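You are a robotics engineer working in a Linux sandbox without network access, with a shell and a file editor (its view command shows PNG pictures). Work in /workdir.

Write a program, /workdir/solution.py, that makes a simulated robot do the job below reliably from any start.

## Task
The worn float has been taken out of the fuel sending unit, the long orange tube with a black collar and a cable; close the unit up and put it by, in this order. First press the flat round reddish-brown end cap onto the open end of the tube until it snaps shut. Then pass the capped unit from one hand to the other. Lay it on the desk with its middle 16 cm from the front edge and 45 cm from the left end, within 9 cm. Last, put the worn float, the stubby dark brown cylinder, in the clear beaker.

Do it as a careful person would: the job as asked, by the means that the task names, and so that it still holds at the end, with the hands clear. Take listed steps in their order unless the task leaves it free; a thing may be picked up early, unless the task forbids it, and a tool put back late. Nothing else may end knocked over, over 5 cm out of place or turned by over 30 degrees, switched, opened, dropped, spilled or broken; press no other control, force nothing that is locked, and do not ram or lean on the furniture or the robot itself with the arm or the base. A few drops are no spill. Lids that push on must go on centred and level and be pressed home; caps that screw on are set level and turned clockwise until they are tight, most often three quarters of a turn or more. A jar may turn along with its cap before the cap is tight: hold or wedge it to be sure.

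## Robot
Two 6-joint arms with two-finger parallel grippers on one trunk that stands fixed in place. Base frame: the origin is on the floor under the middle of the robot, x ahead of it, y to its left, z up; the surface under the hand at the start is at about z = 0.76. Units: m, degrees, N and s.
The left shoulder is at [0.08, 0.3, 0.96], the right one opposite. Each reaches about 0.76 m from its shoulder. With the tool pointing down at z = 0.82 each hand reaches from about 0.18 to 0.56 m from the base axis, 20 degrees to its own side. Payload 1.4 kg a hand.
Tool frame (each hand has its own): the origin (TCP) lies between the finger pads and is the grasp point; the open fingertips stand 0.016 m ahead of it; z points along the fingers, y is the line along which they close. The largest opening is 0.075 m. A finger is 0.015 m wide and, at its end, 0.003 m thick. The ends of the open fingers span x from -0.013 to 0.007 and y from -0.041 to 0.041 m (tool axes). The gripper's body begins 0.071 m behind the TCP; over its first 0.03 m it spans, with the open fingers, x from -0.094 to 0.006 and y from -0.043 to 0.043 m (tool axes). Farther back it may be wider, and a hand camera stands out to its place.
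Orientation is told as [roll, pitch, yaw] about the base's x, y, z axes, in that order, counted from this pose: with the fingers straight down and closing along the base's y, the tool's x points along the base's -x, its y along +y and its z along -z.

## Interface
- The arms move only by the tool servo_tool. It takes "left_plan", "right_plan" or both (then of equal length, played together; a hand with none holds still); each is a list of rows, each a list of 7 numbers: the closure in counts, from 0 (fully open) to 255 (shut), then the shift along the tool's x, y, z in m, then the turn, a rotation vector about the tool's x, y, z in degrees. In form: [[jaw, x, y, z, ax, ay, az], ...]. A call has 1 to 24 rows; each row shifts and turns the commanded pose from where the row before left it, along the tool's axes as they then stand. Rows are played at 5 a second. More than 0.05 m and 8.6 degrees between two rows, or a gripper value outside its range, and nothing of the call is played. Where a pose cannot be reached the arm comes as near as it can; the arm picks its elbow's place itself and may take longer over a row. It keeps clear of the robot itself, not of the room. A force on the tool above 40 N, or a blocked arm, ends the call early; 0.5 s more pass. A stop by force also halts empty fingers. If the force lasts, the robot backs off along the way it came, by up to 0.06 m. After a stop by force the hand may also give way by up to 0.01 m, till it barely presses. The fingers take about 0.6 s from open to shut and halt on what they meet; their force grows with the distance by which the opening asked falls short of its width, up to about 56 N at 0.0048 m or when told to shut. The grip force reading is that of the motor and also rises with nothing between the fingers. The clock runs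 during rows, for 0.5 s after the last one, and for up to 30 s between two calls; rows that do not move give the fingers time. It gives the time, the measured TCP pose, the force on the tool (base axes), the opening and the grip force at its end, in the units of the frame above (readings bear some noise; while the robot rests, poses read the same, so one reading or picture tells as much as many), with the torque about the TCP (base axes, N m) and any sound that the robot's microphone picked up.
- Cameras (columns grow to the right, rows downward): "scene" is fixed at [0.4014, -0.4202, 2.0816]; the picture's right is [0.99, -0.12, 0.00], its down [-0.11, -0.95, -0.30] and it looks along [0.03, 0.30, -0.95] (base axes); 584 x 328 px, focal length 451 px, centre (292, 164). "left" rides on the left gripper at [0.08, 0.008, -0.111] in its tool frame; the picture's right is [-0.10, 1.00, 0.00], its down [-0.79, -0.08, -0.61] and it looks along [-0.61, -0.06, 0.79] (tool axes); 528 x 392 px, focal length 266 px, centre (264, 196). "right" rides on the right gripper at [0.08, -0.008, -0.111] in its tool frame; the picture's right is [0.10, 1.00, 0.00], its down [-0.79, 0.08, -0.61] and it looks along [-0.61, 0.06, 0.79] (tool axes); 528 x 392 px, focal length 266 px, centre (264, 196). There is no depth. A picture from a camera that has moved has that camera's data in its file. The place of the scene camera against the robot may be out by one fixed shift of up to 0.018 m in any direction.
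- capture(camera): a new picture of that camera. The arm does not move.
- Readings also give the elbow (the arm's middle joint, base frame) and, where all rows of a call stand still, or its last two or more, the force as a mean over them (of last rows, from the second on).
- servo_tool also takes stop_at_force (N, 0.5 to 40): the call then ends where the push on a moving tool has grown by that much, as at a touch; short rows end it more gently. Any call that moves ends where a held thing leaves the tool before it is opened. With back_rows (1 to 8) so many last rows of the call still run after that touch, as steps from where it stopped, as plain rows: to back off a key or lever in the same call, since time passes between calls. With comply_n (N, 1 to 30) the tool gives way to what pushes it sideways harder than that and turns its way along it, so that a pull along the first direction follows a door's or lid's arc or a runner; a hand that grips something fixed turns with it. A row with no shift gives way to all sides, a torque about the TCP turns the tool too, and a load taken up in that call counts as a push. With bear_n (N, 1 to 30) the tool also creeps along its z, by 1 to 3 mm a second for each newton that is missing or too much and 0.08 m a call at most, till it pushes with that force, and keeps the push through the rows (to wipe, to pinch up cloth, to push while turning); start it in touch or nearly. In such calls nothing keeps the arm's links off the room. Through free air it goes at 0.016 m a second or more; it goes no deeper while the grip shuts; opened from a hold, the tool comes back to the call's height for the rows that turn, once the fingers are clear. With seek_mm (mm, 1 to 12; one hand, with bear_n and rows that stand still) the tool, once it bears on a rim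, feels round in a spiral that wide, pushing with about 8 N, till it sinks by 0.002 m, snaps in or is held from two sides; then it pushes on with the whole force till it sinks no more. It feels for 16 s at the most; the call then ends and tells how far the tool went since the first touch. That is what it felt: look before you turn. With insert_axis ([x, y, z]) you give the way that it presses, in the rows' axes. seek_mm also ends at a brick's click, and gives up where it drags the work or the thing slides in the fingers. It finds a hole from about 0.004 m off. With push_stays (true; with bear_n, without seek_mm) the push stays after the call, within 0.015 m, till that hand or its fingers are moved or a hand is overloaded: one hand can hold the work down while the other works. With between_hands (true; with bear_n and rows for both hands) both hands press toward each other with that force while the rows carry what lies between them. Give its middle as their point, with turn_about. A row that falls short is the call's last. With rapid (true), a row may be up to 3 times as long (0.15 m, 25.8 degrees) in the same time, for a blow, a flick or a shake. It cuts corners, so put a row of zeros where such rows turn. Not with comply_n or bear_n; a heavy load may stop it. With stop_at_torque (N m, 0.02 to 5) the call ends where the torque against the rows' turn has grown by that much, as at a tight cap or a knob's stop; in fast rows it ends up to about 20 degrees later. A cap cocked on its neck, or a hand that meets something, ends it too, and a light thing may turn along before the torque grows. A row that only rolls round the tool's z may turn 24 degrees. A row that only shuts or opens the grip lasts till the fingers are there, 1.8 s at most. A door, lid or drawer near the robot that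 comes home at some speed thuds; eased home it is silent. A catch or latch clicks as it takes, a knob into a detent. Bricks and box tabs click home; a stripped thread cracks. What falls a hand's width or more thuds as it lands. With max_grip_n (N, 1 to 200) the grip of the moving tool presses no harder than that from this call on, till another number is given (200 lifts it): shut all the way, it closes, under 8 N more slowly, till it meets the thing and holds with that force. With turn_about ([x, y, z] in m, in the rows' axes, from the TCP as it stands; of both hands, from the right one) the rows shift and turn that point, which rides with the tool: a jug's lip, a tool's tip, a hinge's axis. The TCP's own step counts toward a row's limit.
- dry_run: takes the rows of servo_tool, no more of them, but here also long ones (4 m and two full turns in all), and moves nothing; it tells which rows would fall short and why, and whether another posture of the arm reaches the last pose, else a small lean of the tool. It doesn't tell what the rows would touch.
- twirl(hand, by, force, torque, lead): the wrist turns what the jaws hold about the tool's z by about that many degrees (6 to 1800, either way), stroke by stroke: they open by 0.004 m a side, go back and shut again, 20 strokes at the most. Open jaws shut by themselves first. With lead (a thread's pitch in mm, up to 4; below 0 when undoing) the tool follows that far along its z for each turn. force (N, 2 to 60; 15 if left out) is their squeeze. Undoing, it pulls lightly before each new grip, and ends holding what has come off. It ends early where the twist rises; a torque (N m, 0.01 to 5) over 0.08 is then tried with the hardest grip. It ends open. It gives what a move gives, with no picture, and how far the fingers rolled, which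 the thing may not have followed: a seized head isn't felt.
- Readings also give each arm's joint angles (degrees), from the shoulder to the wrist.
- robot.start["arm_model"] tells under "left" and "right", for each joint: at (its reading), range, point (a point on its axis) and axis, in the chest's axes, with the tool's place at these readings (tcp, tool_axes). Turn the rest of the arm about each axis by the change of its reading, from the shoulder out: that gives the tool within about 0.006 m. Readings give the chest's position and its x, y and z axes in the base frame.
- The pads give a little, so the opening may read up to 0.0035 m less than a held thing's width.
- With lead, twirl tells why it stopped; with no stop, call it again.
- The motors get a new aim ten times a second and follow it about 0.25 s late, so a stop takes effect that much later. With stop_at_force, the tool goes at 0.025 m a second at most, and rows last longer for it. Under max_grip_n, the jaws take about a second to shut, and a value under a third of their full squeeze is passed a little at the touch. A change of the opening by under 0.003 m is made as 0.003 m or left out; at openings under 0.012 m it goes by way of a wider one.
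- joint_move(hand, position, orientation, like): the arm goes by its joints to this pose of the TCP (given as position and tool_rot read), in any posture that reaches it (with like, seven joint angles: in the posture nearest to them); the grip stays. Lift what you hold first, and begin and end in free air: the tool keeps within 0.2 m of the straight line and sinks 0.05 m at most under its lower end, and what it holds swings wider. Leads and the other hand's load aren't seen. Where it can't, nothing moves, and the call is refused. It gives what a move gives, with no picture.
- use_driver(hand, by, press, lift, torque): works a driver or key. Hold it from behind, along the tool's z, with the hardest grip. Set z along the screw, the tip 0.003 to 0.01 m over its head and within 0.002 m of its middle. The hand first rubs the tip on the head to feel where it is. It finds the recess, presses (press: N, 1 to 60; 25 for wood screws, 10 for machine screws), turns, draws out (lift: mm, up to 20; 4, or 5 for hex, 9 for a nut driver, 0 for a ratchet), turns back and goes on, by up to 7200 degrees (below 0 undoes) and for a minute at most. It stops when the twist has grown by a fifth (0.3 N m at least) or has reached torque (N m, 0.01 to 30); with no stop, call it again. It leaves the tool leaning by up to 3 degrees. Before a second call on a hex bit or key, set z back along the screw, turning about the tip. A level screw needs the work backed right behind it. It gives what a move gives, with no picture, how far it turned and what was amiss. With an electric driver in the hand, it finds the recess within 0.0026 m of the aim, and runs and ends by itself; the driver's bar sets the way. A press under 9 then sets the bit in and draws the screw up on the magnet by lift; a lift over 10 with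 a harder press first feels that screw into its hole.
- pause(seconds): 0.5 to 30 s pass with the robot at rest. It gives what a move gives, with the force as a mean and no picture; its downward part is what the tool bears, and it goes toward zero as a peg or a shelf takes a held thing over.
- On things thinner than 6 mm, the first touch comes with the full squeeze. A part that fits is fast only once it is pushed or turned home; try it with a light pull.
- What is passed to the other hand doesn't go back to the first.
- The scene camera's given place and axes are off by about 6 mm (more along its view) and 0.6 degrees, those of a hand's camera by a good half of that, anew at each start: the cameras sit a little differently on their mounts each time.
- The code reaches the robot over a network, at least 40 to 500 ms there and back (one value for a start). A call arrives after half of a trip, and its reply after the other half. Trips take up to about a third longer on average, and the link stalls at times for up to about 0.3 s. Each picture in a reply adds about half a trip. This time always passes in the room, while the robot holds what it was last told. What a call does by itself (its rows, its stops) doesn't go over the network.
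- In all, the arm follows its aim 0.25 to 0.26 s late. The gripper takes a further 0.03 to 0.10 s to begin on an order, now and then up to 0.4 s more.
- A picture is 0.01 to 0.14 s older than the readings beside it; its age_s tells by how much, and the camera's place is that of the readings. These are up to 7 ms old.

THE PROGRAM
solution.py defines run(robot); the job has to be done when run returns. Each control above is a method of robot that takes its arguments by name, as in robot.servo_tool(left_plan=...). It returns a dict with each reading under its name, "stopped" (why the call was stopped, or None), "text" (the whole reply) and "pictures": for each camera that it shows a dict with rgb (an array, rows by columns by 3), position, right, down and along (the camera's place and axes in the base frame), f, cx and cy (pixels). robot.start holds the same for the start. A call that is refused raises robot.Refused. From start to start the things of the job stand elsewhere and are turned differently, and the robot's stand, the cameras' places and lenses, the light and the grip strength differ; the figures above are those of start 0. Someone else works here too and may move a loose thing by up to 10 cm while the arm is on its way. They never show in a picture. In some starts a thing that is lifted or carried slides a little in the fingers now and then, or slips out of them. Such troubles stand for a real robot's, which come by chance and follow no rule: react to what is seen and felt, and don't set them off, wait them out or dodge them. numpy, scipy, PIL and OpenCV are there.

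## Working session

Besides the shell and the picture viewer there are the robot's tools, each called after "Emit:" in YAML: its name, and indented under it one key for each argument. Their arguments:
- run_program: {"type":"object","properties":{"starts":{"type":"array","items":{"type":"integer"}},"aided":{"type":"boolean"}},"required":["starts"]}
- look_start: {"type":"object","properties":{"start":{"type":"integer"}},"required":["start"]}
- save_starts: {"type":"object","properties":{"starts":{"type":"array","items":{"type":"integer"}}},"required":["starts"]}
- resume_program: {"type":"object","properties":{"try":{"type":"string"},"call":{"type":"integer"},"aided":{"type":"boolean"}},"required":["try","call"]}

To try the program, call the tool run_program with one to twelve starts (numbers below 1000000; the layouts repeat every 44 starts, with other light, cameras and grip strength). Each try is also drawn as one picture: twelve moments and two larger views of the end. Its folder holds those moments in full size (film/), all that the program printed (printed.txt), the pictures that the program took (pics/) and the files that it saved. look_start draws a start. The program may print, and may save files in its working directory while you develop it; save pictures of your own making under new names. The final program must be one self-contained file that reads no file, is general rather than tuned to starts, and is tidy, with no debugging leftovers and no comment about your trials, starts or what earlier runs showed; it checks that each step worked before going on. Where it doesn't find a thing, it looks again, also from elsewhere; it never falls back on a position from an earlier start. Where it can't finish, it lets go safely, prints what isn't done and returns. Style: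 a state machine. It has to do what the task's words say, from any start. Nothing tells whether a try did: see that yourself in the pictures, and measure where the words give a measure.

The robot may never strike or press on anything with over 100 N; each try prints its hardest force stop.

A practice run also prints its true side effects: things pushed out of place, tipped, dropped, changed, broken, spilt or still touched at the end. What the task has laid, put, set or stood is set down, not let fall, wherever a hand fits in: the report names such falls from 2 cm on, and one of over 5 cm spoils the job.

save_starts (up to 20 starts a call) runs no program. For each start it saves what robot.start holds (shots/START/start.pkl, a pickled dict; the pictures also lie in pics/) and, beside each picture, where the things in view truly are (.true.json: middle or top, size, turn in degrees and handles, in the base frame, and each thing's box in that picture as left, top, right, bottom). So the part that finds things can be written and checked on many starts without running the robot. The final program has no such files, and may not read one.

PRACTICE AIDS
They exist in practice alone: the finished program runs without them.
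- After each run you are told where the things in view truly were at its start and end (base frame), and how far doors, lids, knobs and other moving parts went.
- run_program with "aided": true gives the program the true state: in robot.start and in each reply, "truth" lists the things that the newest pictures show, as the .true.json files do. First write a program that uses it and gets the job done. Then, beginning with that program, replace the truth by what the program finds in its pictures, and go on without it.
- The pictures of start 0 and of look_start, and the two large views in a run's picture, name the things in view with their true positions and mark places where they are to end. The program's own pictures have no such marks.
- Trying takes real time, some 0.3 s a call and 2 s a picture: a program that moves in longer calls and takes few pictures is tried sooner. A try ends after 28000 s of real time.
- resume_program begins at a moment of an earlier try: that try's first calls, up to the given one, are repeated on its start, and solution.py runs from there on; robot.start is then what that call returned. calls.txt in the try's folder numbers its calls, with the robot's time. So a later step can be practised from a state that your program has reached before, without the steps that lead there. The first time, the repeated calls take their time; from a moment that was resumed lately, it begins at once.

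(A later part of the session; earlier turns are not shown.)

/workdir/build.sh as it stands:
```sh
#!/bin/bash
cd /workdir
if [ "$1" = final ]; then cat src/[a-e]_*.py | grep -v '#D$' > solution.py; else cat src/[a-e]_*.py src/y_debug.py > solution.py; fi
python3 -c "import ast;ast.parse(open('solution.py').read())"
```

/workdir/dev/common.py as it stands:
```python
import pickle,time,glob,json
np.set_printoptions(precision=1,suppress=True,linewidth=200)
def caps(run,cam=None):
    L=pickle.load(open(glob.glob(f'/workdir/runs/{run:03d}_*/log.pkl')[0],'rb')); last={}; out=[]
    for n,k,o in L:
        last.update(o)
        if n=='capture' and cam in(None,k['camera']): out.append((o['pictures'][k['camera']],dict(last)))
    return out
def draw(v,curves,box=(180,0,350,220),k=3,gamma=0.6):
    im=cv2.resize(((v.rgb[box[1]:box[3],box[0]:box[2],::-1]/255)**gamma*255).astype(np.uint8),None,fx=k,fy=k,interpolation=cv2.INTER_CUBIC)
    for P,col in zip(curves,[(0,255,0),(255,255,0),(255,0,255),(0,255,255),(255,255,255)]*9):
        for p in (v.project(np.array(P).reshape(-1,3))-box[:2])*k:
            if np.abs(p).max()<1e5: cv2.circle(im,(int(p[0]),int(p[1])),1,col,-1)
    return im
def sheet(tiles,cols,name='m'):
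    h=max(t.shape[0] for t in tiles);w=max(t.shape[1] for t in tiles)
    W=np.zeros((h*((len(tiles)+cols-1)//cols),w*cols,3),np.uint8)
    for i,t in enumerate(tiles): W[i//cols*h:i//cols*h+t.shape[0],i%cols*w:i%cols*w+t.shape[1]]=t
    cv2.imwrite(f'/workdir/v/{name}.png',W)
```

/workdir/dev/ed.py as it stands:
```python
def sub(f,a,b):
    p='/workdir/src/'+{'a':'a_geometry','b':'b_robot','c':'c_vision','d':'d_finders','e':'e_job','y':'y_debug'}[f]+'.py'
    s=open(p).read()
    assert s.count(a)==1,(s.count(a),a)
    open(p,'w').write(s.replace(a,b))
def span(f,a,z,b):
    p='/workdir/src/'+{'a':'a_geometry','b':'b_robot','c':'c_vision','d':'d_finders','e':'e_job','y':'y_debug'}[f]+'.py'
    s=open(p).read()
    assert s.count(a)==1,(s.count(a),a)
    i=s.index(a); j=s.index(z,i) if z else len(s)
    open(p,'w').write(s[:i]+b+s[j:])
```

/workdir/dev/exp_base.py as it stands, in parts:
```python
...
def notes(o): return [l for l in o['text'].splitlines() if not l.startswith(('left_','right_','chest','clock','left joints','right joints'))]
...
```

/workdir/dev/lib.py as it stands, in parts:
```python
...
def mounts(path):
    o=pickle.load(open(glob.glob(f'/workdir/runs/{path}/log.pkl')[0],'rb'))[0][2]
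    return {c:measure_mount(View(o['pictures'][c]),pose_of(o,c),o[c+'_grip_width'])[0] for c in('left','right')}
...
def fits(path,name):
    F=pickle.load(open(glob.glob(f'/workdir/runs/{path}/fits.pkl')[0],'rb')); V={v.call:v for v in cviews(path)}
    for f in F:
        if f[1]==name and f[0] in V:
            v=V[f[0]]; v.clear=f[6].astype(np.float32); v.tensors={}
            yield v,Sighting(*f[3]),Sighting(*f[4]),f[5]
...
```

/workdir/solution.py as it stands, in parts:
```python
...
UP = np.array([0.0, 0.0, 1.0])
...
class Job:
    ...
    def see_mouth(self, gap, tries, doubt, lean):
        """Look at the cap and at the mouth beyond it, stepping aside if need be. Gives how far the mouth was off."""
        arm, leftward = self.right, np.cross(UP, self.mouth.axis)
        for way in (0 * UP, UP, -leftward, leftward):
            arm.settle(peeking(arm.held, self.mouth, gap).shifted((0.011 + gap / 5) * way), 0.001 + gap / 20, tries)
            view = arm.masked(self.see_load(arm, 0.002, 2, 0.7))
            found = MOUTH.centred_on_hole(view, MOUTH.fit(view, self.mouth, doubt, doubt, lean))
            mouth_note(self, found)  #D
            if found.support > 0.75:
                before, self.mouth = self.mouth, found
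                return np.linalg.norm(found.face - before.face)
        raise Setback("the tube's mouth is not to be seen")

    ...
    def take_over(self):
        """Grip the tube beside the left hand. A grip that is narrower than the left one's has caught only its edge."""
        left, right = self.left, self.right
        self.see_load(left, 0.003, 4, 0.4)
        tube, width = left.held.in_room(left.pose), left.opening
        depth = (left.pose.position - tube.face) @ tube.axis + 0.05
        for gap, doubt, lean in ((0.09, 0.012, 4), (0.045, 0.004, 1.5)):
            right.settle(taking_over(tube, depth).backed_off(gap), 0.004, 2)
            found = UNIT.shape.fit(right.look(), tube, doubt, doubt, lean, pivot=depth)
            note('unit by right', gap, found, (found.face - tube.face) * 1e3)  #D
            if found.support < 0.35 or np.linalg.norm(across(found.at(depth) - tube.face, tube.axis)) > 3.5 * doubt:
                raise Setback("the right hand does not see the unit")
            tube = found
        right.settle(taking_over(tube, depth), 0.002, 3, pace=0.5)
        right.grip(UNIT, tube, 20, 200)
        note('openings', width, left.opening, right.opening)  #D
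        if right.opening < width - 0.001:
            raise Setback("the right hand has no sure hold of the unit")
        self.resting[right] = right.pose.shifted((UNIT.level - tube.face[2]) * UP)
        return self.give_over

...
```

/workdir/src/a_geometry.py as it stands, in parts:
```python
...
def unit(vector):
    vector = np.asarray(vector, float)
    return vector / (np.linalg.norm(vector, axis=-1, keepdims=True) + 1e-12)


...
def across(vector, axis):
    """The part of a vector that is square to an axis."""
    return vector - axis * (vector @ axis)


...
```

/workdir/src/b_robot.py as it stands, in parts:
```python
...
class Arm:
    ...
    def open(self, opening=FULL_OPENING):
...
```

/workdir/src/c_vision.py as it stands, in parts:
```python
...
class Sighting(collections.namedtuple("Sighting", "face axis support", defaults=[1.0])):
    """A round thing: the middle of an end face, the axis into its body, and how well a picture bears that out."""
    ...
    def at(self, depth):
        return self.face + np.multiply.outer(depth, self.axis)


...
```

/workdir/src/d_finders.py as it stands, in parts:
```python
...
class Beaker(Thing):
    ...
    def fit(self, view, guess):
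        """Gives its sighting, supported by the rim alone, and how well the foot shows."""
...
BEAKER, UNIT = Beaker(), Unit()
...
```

```bash
cd /workdir && cat > /tmp/a.py <<'EOF'
import re,glob,numpy as np
np.set_printoptions(precision=2,suppress=True,linewidth=200)
num=lambda s:np.array(re.findall(r'-?\d+\.?\d*',s),float)
for gap in('0.09','0.045'):
    R=[]
    for f in sorted(glob.glob('runs/0[456]*/notes.txt')):
        for l in open(f):
            if f'unit by right {gap} ' in l:
                m=num(l.split('<')[1]); o=m[7:10]; a=m[3:6]; o=o-a*(o@a); R.append((np.linalg.norm(o).round(),m[6],f[5:-10].replace('_start',':')))
    R.sort(); print(gap,len(R),[(int(r[0]),float(r[1]),r[2]) for r in R[-6:]],'median',R[len(R)//2][0],'least support',np.sort([r[1] for r in R])[:6])
EOF
python3 /tmp/a.py
```

```text
0.09 119 [(30, 0.82, '060:262'), (30, 0.82, '060:263'), (30, 0.83, '057:263'), (31, 0.8, '057:262'), (33, 0.75, '046:202'), (36, 0.68, '061:277')] median 14.0 least support [0.55 0.63 0.64 0.64 0.65 0.65]
0.045 119 [(4, 0.85, '060:283'), (5, 0.5, '049:240'), (5, 0.62, '061:277'), (6, 0.48, '046:205'), (6, 0.56, '057:264'), (6, 0.57, '048:225')] median 2.0 least support [0.47 0.48 0.48 0.49 0.5  0.5 ]
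```

```bash
cd /workdir && cat > /tmp/a.py <<'EOF'
exec(open('/workdir/dev/lib.py').read())
from multiprocessing import Pool
cv2.setNumThreads(1)
def job(d):
    out=[]; rng=np.random.default_rng(1)
    for v,f,g,a in fits(d,'TUBE'):
        if v.tag=='take_over' and v.cam=='right' and a[0]==0.012:
            depth=0.109; p=f.at(depth); o=across(g.at(depth)-p,f.axis)
            for size in (None,0.035,0.05):
                gg=g if size is None else Sighting(g.face-o+unit(o)*size,g.axis)
                for doubt in (0.012,0.016,0.02):
                    r=UNIT.shape.fit(v,gg,doubt,doubt,4,pivot=depth)
                    e=np.linalg.norm(across(r.at(depth)-p,f.axis))
                    out.append((size or 0,doubt,e<0.008 and r.support>.35,e>=0.008 and r.support>.35, abs((r.face-f.face)@f.axis)))
            break
    return out
D=[d[5:] for d in sorted(glob.glob('runs/05[47]_*')+glob.glob('runs/06[01]_*'))]
with Pool(4) as P: R=np.array(sum(P.map(job,D),[]))
for s in (0,.035,.05):
    for d in (.012,.016,.02):
        m=R[(R[:,0]==s)&(R[:,1]==d)]; print(s,d,len(m),'good',m[:,2].sum(),'wrong',m[:,3].sum(),'axial',np.percentile(m[:,4],[50,90,100]))
EOF
OMP_NUM_THREADS=1 OPENBLAS_NUM_THREADS=1 timeout 550 python3 /tmp/a.py
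```

```text
0 0.012 45 good 44.0 wrong 1.0 axial [0.    0.    0.001]
0 0.016 45 good 44.0 wrong 1.0 axial [0.    0.    0.001]
0 0.02 45 good 44.0 wrong 1.0 axial [0.    0.    0.001]
0.035 0.012 45 good 44.0 wrong 1.0 axial [0. 0. 0.]
0.035 0.016 45 good 44.0 wrong 1.0 axial [0.    0.    0.001]
0.035 0.02 45 good 44.0 wrong 1.0 axial [0.    0.    0.001]
0.05 0.012 45 good 39.0 wrong 6.0 axial [0.    0.007 0.016]
0.05 0.016 45 good 44.0 wrong 1.0 axial [0.    0.    0.003]
0.05 0.02 45 good 44.0 wrong 1.0 axial [0.    0.    0.001]
```

```bash
cd /workdir && cat > /tmp/e.py <<'EOF'
exec(open('/workdir/dev/ed.py').read())
sub('e','for way in (0 * UP, UP, -leftward, leftward):','for way in (0 * UP, UP, -UP, -leftward, leftward):')
sub('e','((0.09, 0.012, 4), (0.045, 0.004, 1.5))','((0.09, 0.016, 4), (0.045, 0.004, 1.5))')
EOF
python3 /tmp/e.py && ./build.sh final && python3 dev/lint.py && cp solution.py dev/final_065.py
cat > /tmp/a.py <<'EOF'
exec(open('/workdir/dev/lib.py').read())
from multiprocessing import Pool
cv2.setNumThreads(1)
def job(d):
    for v,f,g,a in fits(d,'TUBE'):
        if v.tag=='take_over' and v.cam=='right' and a[0]==0.012:
            r=UNIT.shape.fit(v,g,.016,.016,4,pivot=.109); e=np.linalg.norm(across(r.at(.109)-f.at(.109),f.axis))
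            if e>.004: print(d,e,f.support,r.support,mounts(d)['right']*1e3,[l for l in open('runs/'+d+'/notes.txt') if 'mount' in l or 'by right' in l])
            return
D=[d[5:] for d in sorted(glob.glob('runs/05[47]_*')+glob.glob('runs/06[01]_*'))]
with Pool(4) as P: P.map(job,D)
EOF
OMP_NUM_THREADS=1 OPENBLAS_NUM_THREADS=1 timeout 550 python3 /tmp/a.py
```

```text
undefined set()
unknown attrs []
unused defs ['run']
unused globals []
long []
054_start258 0.0072396890034420285 0.6375 0.7222222222222222 [ 1.786 -0.456 -0.319] ['[1] mount [-1.2 -2.1 0.9] 0.8462\n', '[2] mount [ 1.7 -0.2 -0.4] 0.7949\n', '[90] unit by right 0.09 <[517.8 139.3 954.1] [-0.987 -0.154 0.049] 0.64> [-1.5 15.1 0.9]\n', '[92] unit by right 0.045 <[517.6 139.2 954.9] [-0.99 -0.136 0.047] 0.66> [-0.188 -0.025 0.889]\n']
060_start274 0.0055224887583674885 0.675 0.6392405063291139 [ 0.959  0.359 -5.662] ['[1] mount [-1.1 -1. -1.7] 0.7949\n', '[2] mount [ 0.9 0.1 -5.6] 0.8333\n', '[89] unit by right 0.09 <[513. 131.1 970.1] [-0.98 -0.191 -0.058] 0.68> [-5.5 8.5 15.9]\n', '[91] unit by right 0.045 <[513.2 129.9 970.5] [-0.985 -0.161 -0.059] 0.66> [ 0.221 -1.194 0.46 ]\n']
057_start263 0.005097033942706451 0.8292682926829268 0.7222222222222222 [-1.276 -0.317 -1.19 ] ['[1] mount [ 3.6 -0.6 -4.8] 0.7949\n', '[2] mount [-1.174 -0.075 -1.196] 0.859\n', '[87] unit by right 0.09 <[524.7 82.6 920.5] [-0.981 -0.163 0.103] 0.83> [ 5.7 0.5 -31.2]\n', '[89] unit by right 0.045 <[528.2 82.3 922. ] [-0.981 -0.166 0.103] 0.86> [ 3.5 -0.3 1.5]\n']
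054_start255 0.006190418443375347 0.8375 0.7278481012658228 [-0.569 -1.136  2.307] ['[1] mount [ 0.2 -4.2 -3.2] 0.7949\n', '[2] mount [-0.6 -1.4 2.2] 0.7436\n', '[79] unit by right 0.09 <[516.1 86.9 953.3] [-0.976 -0.212 0.04 ] 0.84> [-4.5 3.8 -0.2]\n', '[81] unit by right 0.045 <[517.5 85.4 952.7] [-0.976 -0.213 0.042] 0.83> [ 1.4 -1.5 -0.6]\n']
061_start274 0.005953918560328187 0.7421383647798742 0.6687898089171974 [ 0.968  0.363 -5.724] ['[1] mount [-1.1 -1. -1.7] 0.7949\n', '[2] mount [ 0.9 0.1 -5.6] 0.8333\n', '[78] unit by right 0.09 <[512. 132.4 971.1] [-0.979 -0.193 -0.066] 0.74> [-5.8 8.7 15.9]\n', '[80] unit by right 0.045 <[511.2 130. 971.2] [-0.986 -0.154 -0.068] 0.67> [-0.8 -2.4 0.1]\n']
```

```bash
cd /workdir && cat > /tmp/a.py <<'EOF'
exec(open('/workdir/dev/lib.py').read())
from multiprocessing import Pool
cv2.setNumThreads(1)
def job(d):
    F=[x for x in fits(d,'TUBE') if x[0].tag=='take_over' and x[0].cam=='right'][:2]; out=[]
    (v,f,g,_),(w,f2,_,_)=F
    for doubt in (.012,.016)*2:
        r=UNIT.shape.fit(v,g,doubt,doubt,4,pivot=.109); r2=UNIT.shape.fit(w,r,.004,.004,1.5,pivot=.109)
        out.append((doubt,np.linalg.norm(across(r.at(.109)-f.at(.109),f.axis)),np.linalg.norm(across(r2.at(.109)-f2.at(.109),f2.axis)),r2.support))
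    return out
D=[d[5:] for d in sorted(glob.glob('runs/05[47]_*')+glob.glob('runs/06[01]_*'))]
with Pool(4) as P: R=np.array(sum(P.map(job,D),[]))
for d in (.012,.016):
    m=R[R[:,0]==d]; print(d,len(m),'first>4mm',(m[:,1]>.004).sum(),'second',np.sort(m[:,2])[-5:]*1e3,m[:,3].min())
EOF
OMP_NUM_THREADS=1 OPENBLAS_NUM_THREADS=1 timeout 550 python3 /tmp/a.py
```

```text
0.012 90 first>4mm 10 second [3.844 7.347 7.349 7.396 7.404] 0.5568862275449101
0.016 90 first>4mm 10 second [3.732 3.975 4.75  7.407 7.411] 0.5449101796407185
```

Emit:
run_program:
  starts: [307,310,311,312,313,314,315,316,317,318,319,320]

```text
start 307: the program ran to its end; ended at 202 s after 129 calls; force stops 0; side effects: none; picture: runs/065_start307/film.png
truly, at the start (base frame, m): fuel sending unit middle [0.414, 0.215, 0.794], turned -159.0 degrees; desk front top [0.405, -0.292, 0.76], turned -90.0 degrees; old sender float middle [0.327, -0.079, 0.775], turned -1.0 degrees; lab beaker middle [0.43, -0.146, 0.807], turned 177.0 degrees; sender connector middle [0.317, 0.174, 0.767], turned 67.0 degrees; connector latch middle [0.3, 0.165, 0.767], turned to -0.0 degrees (shut 0.0, open 14.0); sender cable middle [0.476, 0.133, 0.782]; fuse holder cap middle [0.646, -0.262, 0.821], turned -90.0 degrees; tester switch middle [0.646, -0.221, 0.814], turned to -10.0 degrees (shut -10.0, open 10.0); sender end cap middle [0.403, -0.042, 0.765], turned -90.0 degrees; one amp fuse middle [0.665, -0.33, 0.767], turned -95.0 degrees; five amp fuse middle [0.665, -0.354, 0.767], turned -85.0 degrees; fuse dish middle [0.665, -0.355, 0.77], turned -90.0 degrees; one amp fuse middle [0.669, -0.342, 0.767], turned -90.0 degrees; fuel gauge tester middle [0.674, -0.21, 0.795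], turned -90.0 degrees; smoked five amp fuse middle [0.665, -0.378, 0.767], turned -90.0 degrees
truly, at the end (base frame, m): fuel sending unit middle [0.428, 0.077, 0.795], turned 130.0 degrees; desk front top [0.405, -0.292, 0.76], turned -90.0 degrees; old sender float middle [0.437, -0.146, 0.779], turned -44.0 degrees; lab beaker middle [0.429, -0.146, 0.807], turned 177.0 degrees
truly, parts that move: connector latch turns from 0 (shut) to 14 (open) degrees: -0 at the start, -0 to -0 on the way, -0 at the end; tester switch turns from -10 (shut) to 10 (open) degrees: -10 at the start, -10 to -10 on the way, -10 at the end; multimeter dial turns from 0 (shut) to 135 (open) degrees: 0 at the start, 0 to 0 on the way, 0 at the end; monitor power key slides from 0 (shut) to 1 (open) mm: -0 at the start, -0 to -0 on the way, -0 at the end; caliper slider slides from 0 (shut) to 150 (open) mm: 0 at the start, 0 to 0 on the way, 0 at the end

start 310: the program ran to its end; ended at 225 s after 135 calls; force stops 0; side effects: none; picture: runs/065_start310/film.png
truly, at the start (base frame, m): fuel sending unit middle [0.444, 0.119, 0.794], turned -165.0 degrees; desk front top [0.381, -0.384, 0.76], turned -96.0 degrees; old sender float middle [0.321, -0.155, 0.775], turned 13.0 degrees; lab beaker middle [0.492, -0.364, 0.807], turned 54.0 degrees; sender end cap middle [0.406, -0.135, 0.765], turned -96.0 degrees; tester switch middle [0.629, -0.339, 0.814], turned to -10.0 degrees (shut -10.0, open 10.0); sender connector middle [0.343, 0.089, 0.767], turned 61.0 degrees; fuse holder cap middle [0.625, -0.38, 0.821], turned -96.0 degrees; test probe middle [0.57, -0.139, 0.768], turned 102.0 degrees; fuel gauge tester middle [0.658,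 -0.331, 0.795], turned -96.0 degrees; test probe middle [0.595, -0.15, 0.768], turned 98.0 degrees; sender cable middle [0.497, 0.031, 0.782]; fuse dish middle [0.634, -0.474, 0.77], turned -96.0 degrees; tester battery middle [0.705, -0.29, 0.796], turned -96.0 degrees; black lead plug middle [0.67, -0.109, 0.797], turned -76.0 degrees; multimeter dial middle [0.723, -0.111, 0.801], turned to 0.0 degrees (shut 0.0, open 135.0)
truly, at the end (base frame, m): fuel sending unit middle [0.439, -0.046, 0.794], turned 133.0 degrees; desk front top [0.381, -0.384, 0.76], turned -96.0 degrees; old sender float middle [0.479, -0.364, 0.779], turned 68.0 degrees; lab beaker middle [0.492, -0.363, 0.807], turned 54.0 degrees
truly, parts that move: tester switch turns from -10 (shut) to 10 (open) degrees: -10 at the start, -10 to -10 on the way, -10 at the end; multimeter dial turns from 0 (shut) to 135 (open) degrees: 0 at the start, 0 to 0 on the way, 0 at the end; connector latch turns from 0 (shut) to 14 (open) degrees: -0 at the start, -0 to -0 on the way, -0 at the end; fuel gauge needle turns from 0 (shut) to 100 (open) degrees: -0 at the start, -0 to -0 on the way, -0 at the end; monitor power key slides from 0 (shut) to 1 (open) mm: -0 at the start, -0 to -0 on the way, -0 at the end; caliper slider slides from 0 (shut) to 150 (open) mm: 0 at the start, 0 to 0 on the way, 0 at the end

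start 311: the program ran to its end; ended at 221 s after 136 calls; force stops 0; side effects: none; picture: runs/065_start311/film.png
truly, at the start (base frame, m): fuel sending unit middle [0.503, 0.167, 0.794], turned -158.0 degrees; old sender float middle [0.387, -0.075, 0.775], turned -41.0 degrees; lab beaker middle [0.474, -0.313, 0.807], turned -90.0 degrees; sender connector middle [0.406, 0.125, 0.767], turned 68.0 degrees; connector latch middle [0.389, 0.116, 0.767], turned to -0.0 degrees (shut 0.0, open 14.0); sender end cap middle [0.493, -0.09, 0.765], turned -89.0 degrees; sender cable middle [0.565, 0.085, 0.782]; fuse holder cap middle [0.739, -0.308, 0.821], turned -89.0 degrees; test probe middle [0.657, -0.076, 0.768], turned 109.0 degrees; fuel gauge tester middle [0.766, -0.256, 0.795], turned -89.0 degrees; test probe middle [0.683, -0.084, 0.768], turned 104.0 degrees; fuse dish middle [0.758, -0.401, 0.77], turned -89.0 degrees; tester battery middle [0.808, -0.21, 0.796], turned -89.0 degrees
truly, at the end (base frame, m): fuel sending unit middle [0.533, 0.019, 0.795], turned 124.0 degrees; desk front top [0.497, -0.34, 0.76], turned -89.0 degrees; old sender float middle [0.474, -0.315, 0.779], turned -126.0 degrees; lab beaker middle [0.471, -0.313, 0.807], turned -89.0 degrees
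truly, parts that move: connector latch turns from 0 (shut) to 14 (open) degrees: -0 at the start, -0 to -0 on the way, -0 at the end; multimeter dial turns from 0 (shut) to 135 (open) degrees: 0 at the start, 0 to 0 on the way, 0 at the end; tester switch turns from -10 (shut) to 10 (open) degrees: -10 at the start, -10 to -10 on the way, -10 at the end

start 312: the program ran to its end; ended at 200 s after 132 calls; force stops 0; side effects: none; picture: runs/065_start312/film.png
truly, at the start (base frame, m): fuel sending unit middle [0.454, 0.222, 0.794], turned -157.0 degrees; desk front top [0.459, -0.285, 0.76], turned -88.0 degrees; old sender float middle [0.369, -0.056, 0.775], turned 43.0 degrees; lab beaker middle [0.504, -0.112, 0.807], turned 105.0 degrees; sender connector middle [0.358, 0.179, 0.767], turned 69.0 degrees; connector latch middle [0.342, 0.169, 0.767], turned to -0.0 degrees (shut 0.0, open 14.0); sender cable middle [0.518, 0.141, 0.782]; sender end cap middle [0.45, -0.035, 0.765], turned -88.0 degrees; fuse holder cap middle [0.7, -0.248, 0.821], turned -88.0 degrees; tester switch middle [0.699, -0.208, 0.814], turned to -10.0 degrees (shut -10.0, open 10.0); fuse dish middle [0.721, -0.341, 0.77], turned -88.0 degrees; fuel gauge tester middle [0.727, -0.195, 0.795], turned -88.0 degrees; smoked five amp fuse middle [0.722, -0.363, 0.767], turned -88.0 degrees; test probe middle [0.613, -0.018, 0.768], turned 110.0 degrees; test probe middle [0.639, -0.025, 0.768], turned 106.0 degrees; tester battery middle [0.767, -0.149, 0.796], turned -88.0 degrees
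truly, at the end (base frame, m): fuel sending unit middle [0.462, 0.078, 0.794], turned -152.0 degrees; desk front top [0.459, -0.285, 0.76], turned -88.0 degrees; old sender float middle [0.501, -0.101, 0.779], turned 29.0 degrees; lab beaker middle [0.504, -0.112, 0.807], turned 105.0 degrees
truly, parts that move: connector latch turns from 0 (shut) to 14 (open) degrees: -0 at the start, -0 to -0 on the way, -0 at the end; tester switch turns from -10 (shut) to 10 (open) degrees: -10 at the start, -10 to -10 on the way, -10 at the end; multimeter dial turns from 0 (shut) to 135 (open) degrees: 0 at the start, 0 to 0 on the way, 0 at the end; fuel gauge needle turns from 0 (shut) to 100 (open) degrees: -0 at the start, -0 to -0 on the way, -0 at the end

start 313: the program ran to its end; ended at 168 s after 136 calls; force stops 0; side effects: none; picture: runs/065_start313/film.png
truly, at the start (base frame, m): fuel sending unit middle [0.439, 0.209, 0.794], turned -155.0 degrees; desk front top [0.463, -0.297, 0.76], turned -86.0 degrees; old sender float middle [0.385, -0.128, 0.775], turned 131.0 degrees; lab beaker middle [0.513, -0.143, 0.807], turned 41.0 degrees; sender connector middle [0.345, 0.162, 0.767], turned 71.0 degrees; connector latch middle [0.328, 0.152, 0.767], turned to -0.0 degrees (shut 0.0, open 14.0); sender cable middle [0.506, 0.131, 0.782]; sender end cap middle [0.444, -0.048, 0.765], turned -86.0 degrees; fuse holder cap middle [0.702, -0.252, 0.821], turned -86.0 degrees; tester switch middle [0.699, -0.211, 0.814], turned to -10.0 degrees (shut -10.0, open 10.0); fuel gauge tester middle [0.727, -0.198, 0.795], turned -86.0 degrees; five amp fuse middle [0.727, -0.342, 0.767], turned -81.0 degrees; fuse dish middle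 [0.727, -0.343, 0.77], turned -86.0 degrees; smoked five amp fuse middle [0.728, -0.366, 0.767], turned -86.0 degrees; fifteen amp fuse middle [0.732, -0.354, 0.767], turned -91.0 degrees; test probe middle [0.607, -0.024, 0.768], turned 112.0 degrees
truly, at the end (base frame, m): fuel sending unit middle [0.476, 0.045, 0.795], turned 134.0 degrees; desk front top [0.463, -0.297, 0.76], turned -86.0 degrees; old sender float middle [0.525, -0.136, 0.779], turned 122.0 degrees; lab beaker middle [0.513, -0.143, 0.807], turned 41.0 degrees
truly, parts that move: connector latch turns from 0 (shut) to 14 (open) degrees: -0 at the start, -0 to -0 on the way, -0 at the end; tester switch turns from -10 (shut) to 10 (open) degrees: -10 at the start, -10 to -10 on the way, -10 at the end; multimeter dial turns from 0 (shut) to 135 (open) degrees: 0 at the start, 0 to 0 on the way, 0 at the end; caliper slider slides from 0 (shut) to 150 (open) mm: 0 at the start, 0 to 0 on the way, 0 at the end; caliper lock screw turns from 0 (shut) to 180 (open) degrees: 0 at the start, 0 to 0 on the way, 0 at the end; keyboard tray slides from 0 (shut) to 280 (open) mm: 0 at the start, 0 to 0 on the way, 0 at the end

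start 314: the program ran to its end; ended at 187 s after 131 calls; force stops 0; side effects: none; picture: runs/065_start314/film.png
truly, at the start (base frame, m): fuel sending unit middle [0.465, 0.216, 0.794], turned -156.0 degrees; desk front top [0.48, -0.291, 0.76], turned -87.0 degrees; old sender float middle [0.389, -0.224, 0.775], turned 93.0 degrees; lab beaker middle [0.49, -0.206, 0.807], turned -105.0 degrees; sender connector middle [0.37, 0.171, 0.767], turned 70.0 degrees; connector latch middle [0.353, 0.161, 0.767], turned to -0.0 degrees (shut 0.0, open 14.0); sender cable middle [0.531, 0.137, 0.782]; sender end cap middle [0.466, -0.041, 0.765], turned -87.0 degrees; fuse holder cap middle [0.72, -0.249, 0.821], turned -87.0 degrees; tester switch middle [0.718, -0.209, 0.814], turned to -10.0 degrees (shut -10.0, open 10.0); fuel gauge tester middle [0.745, -0.196, 0.795], turned -87.0 degrees; fuse dish middle [0.743, -0.341, 0.77], turned -87.0 degrees; smoked five amp fuse middle [0.744, -0.364, 0.767], turned -87.0 degrees; test probe middle [0.629, -0.02, 0.768], turned 111.0 degrees; test probe middle [0.655, -0.027, 0.768], turned 107.0 degrees; tester battery middle [0.785, -0.148, 0.796], turned -87.0 degrees
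truly, at the end (base frame, m): fuel sending unit middle [0.488, 0.078, 0.792], turned 112.0 degrees; desk front top [0.48, -0.291, 0.76], turned -87.0 degrees; old sender float middle [0.491, -0.201, 0.78], turned 36.0 degrees; lab beaker middle [0.488, -0.205, 0.807], turned -106.0 degrees
truly, parts that move: connector latch turns from 0 (shut) to 14 (open) degrees: -0 at the start, -0 to -0 on the way, -0 at the end; tester switch turns from -10 (shut) to 10 (open) degrees: -10 at the start, -10 to -10 on the way, -10 at the end; multimeter dial turns from 0 (shut) to 135 (open) degrees: 0 at the start, 0 to 0 on the way, 0 at the end; fuel gauge needle turns from 0 (shut) to 100 (open) degrees: -0 at the start, -0 to -0 on the way, -0 at the end; keyboard tray slides from 0 (shut) to 280 (open) mm: 0 at the start, 0 to 0 on the way, 0 at the end

start 315: the program ran to its end; ended at 201 s after 133 calls; force stops 0; side effects: none; picture: runs/065_start315/film.png
truly, at the start (base frame, m): fuel sending unit middle [0.414, 0.185, 0.794], turned -156.0 degrees; desk front top [0.431, -0.322, 0.76], turned -86.0 degrees; old sender float middle [0.367, -0.228, 0.775], turned -114.0 degrees; lab beaker middle [0.459, -0.217, 0.807], turned 136.0 degrees; sender connector middle [0.318, 0.139, 0.767], turned 70.0 degrees; connector latch middle [0.302, 0.128, 0.767], turned to -0.0 degrees (shut 0.0, open 14.0); sender cable middle [0.479, 0.105, 0.782]; sender end cap middle [0.416, -0.073, 0.765], turned -86.0 degrees; fuse holder cap middle [0.671, -0.279, 0.821], turned -86.0 degrees; tester switch middle [0.669, -0.239, 0.814], turned to -10.0 degrees (shut -10.0, open 10.0); fuel gauge tester middle [0.696, -0.226, 0.795], turned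 -86.0 degrees; fuse dish middle [0.695, -0.371, 0.77], turned -86.0 degrees; smoked five amp fuse middle [0.696, -0.394, 0.767], turned -86.0 degrees; test probe middle [0.578, -0.051, 0.768], turned 111.0 degrees; test probe middle [0.605, -0.058, 0.768], turned 107.0 degrees; tester battery middle [0.736, -0.178, 0.796], turned -86.0 degrees
truly, at the end (base frame, m): fuel sending unit middle [0.449, 0.063, 0.792], turned 110.0 degrees; desk front top [0.431, -0.322, 0.76], turned -86.0 degrees; old sender float middle [0.45, -0.214, 0.78], turned -164.0 degrees; lab beaker middle [0.459, -0.216, 0.807], turned 136.0 degrees
truly, parts that move: connector latch turns from 0 (shut) to 14 (open) degrees: -0 at the start, -0 to -0 on the way, -0 at the end; tester switch turns from -10 (shut) to 10 (open) degrees: -10 at the start, -10 to -10 on the way, -10 at the end; multimeter dial turns from 0 (shut) to 135 (open) degrees: 0 at the start, 0 to 0 on the way, 0 at the end; fuel gauge needle turns from 0 (shut) to 100 (open) degrees: -0 at the start, -0 to -0 on the way, -0 at the end; caliper case lid turns from 0 (shut) to 115 (open) degrees: -0 at the start, -0 to -0 on the way, -0 at the end

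start 316: the program ran to its end; ended at 191 s after 144 calls; force stops 0; side effects: none; picture: runs/065_start316/film.png
truly, at the start (base frame, m): fuel sending unit middle [0.471, 0.191, 0.794], turned -165.0 degrees; desk front top [0.408, -0.313, 0.76], turned -96.0 degrees; old sender float middle [0.319, -0.089, 0.775], turned 50.0 degrees; lab beaker middle [0.433, -0.209, 0.807], turned -45.0 degrees; sender connector middle [0.369, 0.16, 0.767], turned 61.0 degrees; connector latch middle [0.352, 0.153, 0.767], turned to -0.0 degrees (shut 0.0, open 14.0); sender cable middle [0.523, 0.102, 0.782]; fuse holder cap middle [0.651, -0.308, 0.821], turned -96.0 degrees; sender end cap middle [0.432, -0.064, 0.765], turned -96.0 degrees; tester switch middle [0.655, -0.268, 0.814], turned to -10.0 degrees (shut -10.0, open 10.0); fuel gauge tester middle [0.685, -0.259, 0.795], turned -96.0 degrees; one amp fuse middle [0.663, -0.378, 0.767], turned -101.0 degrees; fuse dish middle [0.66, -0.403, 0.77], turned -96.0 degrees; one amp fuse middle [0.665, -0.39, 0.767], turned -96.0 degrees; test probe middle [0.596, -0.068, 0.768], turned 102.0 degrees; test probe middle [0.621, -0.079, 0.768], turned 98.0 degrees
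truly, at the end (base frame, m): fuel sending unit middle [0.46, 0.058, 0.794], turned 127.0 degrees; desk front top [0.408, -0.313, 0.76], turned -96.0 degrees; old sender float middle [0.435, -0.201, 0.779], turned 26.0 degrees; lab beaker middle [0.433, -0.208, 0.807], turned -45.0 degrees
truly, parts that move: connector latch turns from 0 (shut) to 14 (open) degrees: -0 at the start, -0 to -0 on the way, -0 at the end; tester switch turns from -10 (shut) to 10 (open) degrees: -10 at the start, -10 to -10 on the way, -10 at the end; multimeter dial turns from 0 (shut) to 135 (open) degrees: 0 at the start, 0 to 0 on the way, 0 at the end; fuel gauge needle turns from 0 (shut) to 100 (open) degrees: -0 at the start, -0 to -0 on the way, -0 at the end; caliper slider slides from 0 (shut) to 150 (open) mm: 0 at the start, 0 to 0 on the way, 0 at the end; keyboard tray slides from 0 (shut) to 280 (open) mm: 0 at the start, 0 to 0 on the way, 0 at the end

start 317: the program ran to its end; ended at 187 s after 141 calls; force stops 0; side effects: none; picture: runs/065_start317/film.png
truly, at the start (base frame, m): fuel sending unit middle [0.413, 0.247, 0.794], turned -152.0 degrees; desk front top [0.461, -0.258, 0.76], turned -83.0 degrees; old sender float middle [0.425, -0.183, 0.775], turned -126.0 degrees; lab beaker middle [0.556, -0.154, 0.807], turned -113.0 degrees; sender connector middle [0.321, 0.196, 0.767], turned 74.0 degrees; sender cable middle [0.484, 0.172, 0.782]; sender end cap middle [0.431, -0.01, 0.765], turned -83.0 degrees; fuse holder cap middle [0.698, -0.201, 0.821], turned -83.0 degrees; tester switch middle [0.693, -0.16, 0.814], turned to -10.0 degrees (shut -10.0, open 10.0); test probe middle [0.592, 0.022, 0.768], turned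 115.0 degrees; one amp fuse middle [0.724, -0.266, 0.767], turned -88.0 degrees; five amp fuse middle [0.727, -0.29, 0.767], turned -78.0 degrees; fuse dish middle [0.727, -0.291, 0.77], turned -83.0 degrees; one amp fuse middle [0.73, -0.277, 0.767], turned -83.0 degrees; smoked five amp fuse middle [0.73, -0.313, 0.767], turned -83.0 degrees; fifteen amp fuse middle [0.733, -0.301, 0.767], turned -88.0 degrees
truly, at the end (base frame, m): fuel sending unit middle [0.439, 0.09, 0.794], turned 135.0 degrees; desk front top [0.461, -0.258, 0.76], turned -83.0 degrees; old sender float middle [0.558, -0.163, 0.779], turned -150.0 degrees; lab beaker middle [0.556, -0.154, 0.807], turned -113.0 degrees
truly, parts that move: tester switch turns from -10 (shut) to 10 (open) degrees: -10 at the start, -10 to -10 on the way, -10 at the end; multimeter dial turns from 0 (shut) to 135 (open) degrees: 0 at the start, 0 to 0 on the way, 0 at the end; connector latch turns from 0 (shut) to 14 (open) degrees: -0 at the start, -0 to -0 on the way, -0 at the end; caliper slider slides from 0 (shut) to 150 (open) mm: 0 at the start, 0 to 0 on the way, 0 at the end

start 318: the program ran to its end; ended at 585 s after 376 calls; force stops 0; side effects: none; picture: runs/065_start318/film.png
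truly, at the start (base frame, m): fuel sending unit middle [0.487, 0.268, 0.794], turned -154.0 degrees; desk front top [0.517, -0.238, 0.76], turned -85.0 degrees; old sender float middle [0.447, -0.087, 0.775], turned 124.0 degrees; lab beaker middle [0.587, -0.1, 0.807], turned 106.0 degrees; sender connector middle [0.393, 0.22, 0.767], turned 72.0 degrees; connector latch middle [0.377, 0.209, 0.767], turned to -0.0 degrees (shut 0.0, open 14.0); sender cable middle [0.555, 0.191, 0.782]; sender end cap middle [0.496, 0.011, 0.765], turned -85.0 degrees; keyboard tray middle [0.596, -0.111, 0.648], slid to 0.0 (shut 0.0, open 0.28); fuse holder cap middle [0.756, -0.19, 0.821], turned -85.0 degrees; test probe middle [0.658, 0.037, 0.768], turned 113.0 degrees; tester switch middle [0.752, -0.149, 0.814], turned to -10.0 degrees (shut -10.0, open 10.0); fuse dish middle [0.782, -0.281, 0.77], turned -85.0 degrees; test probe middle [0.684, 0.03, 0.768], turned 108.0 degrees; fuel gauge tester middle [0.78, -0.135, 0.795], turned -85.0 degrees; black lead plug middle [0.75, 0.085, 0.797], turned -65.0 degrees
truly, at the end (base frame, m): fuel sending unit middle [0.507, 0.105, 0.794], turned 132.0 degrees; desk front top [0.517, -0.238, 0.76], turned -85.0 degrees; old sender float middle [0.585, -0.101, 0.779], turned 119.0 degrees; lab beaker middle [0.6, -0.101, 0.807], turned 126.0 degrees
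truly, parts that move: connector latch turns from 0 (shut) to 14 (open) degrees: -0 at the start, -0 to -0 on the way, -0 at the end; keyboard tray slides from 0 (shut) to 280 (open) mm: 0 at the start, 0 to 0 on the way, 0 at the end; tester switch turns from -10 (shut) to 10 (open) degrees: -10 at the start, -10 to -10 on the way, -10 at the end; multimeter dial turns from 0 (shut) to 135 (open) degrees: 0 at the start, 0 to 0 on the way, 0 at the end
release_float: the float is not to be seen in the beaker
take_float: the right hand does not hold what it should
take_float: the float is nowhere within the right hand's reach
take_float: the float is nowhere within the left hand's reach
take_float: the float is nowhere within the right hand's reach
take_float: the float is nowhere within the left hand's reach
take_float: the float is nowhere within the right hand's reach
take_float: the float is nowhere within the left hand's reach
take_float: the float is nowhere within the right hand's reach
Not done: put the float in the beaker

start 319: the program ran to its end; ended at 221 s after 179 calls; force stops 0; side effects: none; picture: runs/065_start319/film.png
truly, at the start (base frame, m): fuel sending unit middle [0.503, 0.222, 0.794], turned -160.0 degrees; desk front top [0.48, -0.285, 0.76], turned -91.0 degrees; old sender float middle [0.396, -0.092, 0.775], turned 126.0 degrees; lab beaker middle [0.586, -0.28, 0.807], turned -57.0 degrees; sender connector middle [0.404, 0.184, 0.767], turned 66.0 degrees; connector latch middle [0.387, 0.175, 0.767], turned to -0.0 degrees (shut 0.0, open 14.0); sender cable middle [0.562, 0.138, 0.782]; sender end cap middle [0.484, -0.035, 0.765], turned -91.0 degrees; fuse holder cap middle [0.722, -0.261,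 0.821], turned -91.0 degrees; tester switch middle [0.723, -0.22, 0.814], turned to -10.0 degrees (shut -10.0, open 10.0); fuse dish middle [0.738, -0.354, 0.77], turned -91.0 degrees; smoked five amp fuse middle [0.738, -0.377, 0.767], turned -91.0 degrees; fuel gauge tester middle [0.752, -0.21, 0.795], turned -91.0 degrees; test probe middle [0.648, -0.026, 0.768], turned 107.0 degrees; test probe middle [0.674, -0.035, 0.768], turned 103.0 degrees; tester battery middle [0.795, -0.165, 0.796], turned -91.0 degrees
truly, at the end (base frame, m): fuel sending unit middle [0.524, 0.07, 0.795], turned 127.0 degrees; desk front top [0.48, -0.285, 0.76], turned -91.0 degrees; old sender float middle [0.585, -0.279, 0.779], turned 97.0 degrees; lab beaker middle [0.586, -0.28, 0.807], turned -58.0 degrees
truly, parts that move: connector latch turns from 0 (shut) to 14 (open) degrees: -0 at the start, -0 to -0 on the way, -0 at the end; tester switch turns from -10 (shut) to 10 (open) degrees: -10 at the start, -10 to -10 on the way, -10 at the end; multimeter dial turns from 0 (shut) to 135 (open) degrees: 0 at the start, 0 to 0 on the way, 0 at the end; fuel gauge needle turns from 0 (shut) to 100 (open) degrees: -0 at the start, -0 to -0 on the way, -0 at the end; keyboard tray slides from 0 (shut) to 280 (open) mm: 0 at the start, 0 to 0 on the way, 0 at the end
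press_cap: the cap did not snap shut

start 320: the program ran to its end; ended at 212 s after 135 calls; force stops 0; side effects: none; picture: runs/065_start320/film.png
truly, at the start (base frame, m): fuel sending unit middle [0.478, 0.24, 0.794], turned -160.0 degrees; desk front top [0.455, -0.266, 0.76], turned -91.0 degrees; old sender float middle [0.448, -0.113, 0.775], turned -164.0 degrees; lab beaker middle [0.566, -0.158, 0.807], turned -85.0 degrees; sender connector middle [0.38, 0.202, 0.767], turned 66.0 degrees; connector latch middle [0.362, 0.193, 0.767], turned to -0.0 degrees (shut 0.0, open 14.0); sender cable middle [0.537, 0.156, 0.782]; fuse holder cap middle [0.697, -0.243, 0.821], turned -91.0 degrees; sender end cap middle [0.459, -0.016, 0.765], turned -91.0 degrees; tester switch middle [0.698, -0.202, 0.814], turned to -10.0 degrees (shut -10.0, open 10.0); one amp fuse middle [0.714, -0.311, 0.767], turned -96.0 degrees; fuse dish middle [0.713, -0.336, 0.77], turned -91.0 degrees; smoked five amp fuse middle [0.713, -0.359, 0.767], turned -91.0 degrees; fuel gauge tester middle [0.727, -0.192, 0.795], turned -91.0 degrees; test probe middle [0.623, -0.008, 0.768], turned 107.0 degrees; test probe middle [0.649, -0.017, 0.768], turned 102.0 degrees
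truly, at the end (base frame, m): fuel sending unit middle [0.487, 0.103, 0.794], turned -180.0 degrees; desk front top [0.455, -0.266, 0.76], turned -91.0 degrees; old sender float middle [0.569, -0.159, 0.779], turned -175.0 degrees; lab beaker middle [0.566, -0.158, 0.807], turned -85.0 degrees
truly, parts that move: connector latch turns from 0 (shut) to 14 (open) degrees: -0 at the start, -0 to -0 on the way, -0 at the end; tester switch turns from -10 (shut) to 10 (open) degrees: -10 at the start, -10 to -10 on the way, -10 at the end; multimeter dial turns from 0 (shut) to 135 (open) degrees: 0 at the start, 0 to 0 on the way, 0 at the end; fuel gauge needle turns from 0 (shut) to 100 (open) degrees: -0 at the start, -0 to -0 on the way, -0 at the end
```

```bash
cd /workdir && cat > /tmp/a.py <<'EOF'
import glob,cv2,numpy as np,json
T=[]
P=sorted(glob.glob('/workdir/runs/065_start318/pics/*.png')); N=[p.split('/')[-1][:-4] for p in P]
S=[i for i,n in enumerate(N) if 'scene' in n and int(n[:3])>90]; print(' '.join(N[S[0]:S[0]+34]))
for p in P[S[0]+7:S[0]+19]:
    im=cv2.imread(p)/255
    im=im[0:260,134:394] if 'scene' not in p else im[30:290,160:420]
    im=cv2.resize((np.clip(im/np.percentile(im,97),0,1)**.8*235).astype(np.uint8),None,fx=1.2,fy=1.2,interpolation=cv2.INTER_CUBIC)
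    cv2.putText(im,p.split('/')[-1],(2,12),0,.45,(0,255,0)); T.append(im)
cv2.imwrite('/workdir/v/n.png',np.vstack([np.hstack(T[i:i+4]) for i in range(0,12,4)]))
EOF
python3 /tmp/a.py
```

```text
124_scene 127_right 129_right 132_right 138_right 140_right 142_right 149_right 158_right 160_right 170_scene 172_right 174_right 177_right 181_right 183_right 186_right 201_scene 203_right 205_right 207_right 210_right 212_right 214_right 216_right 218_right 220_right 230_scene 232_left 234_left 236_left 238_left 240_left 243_left
```

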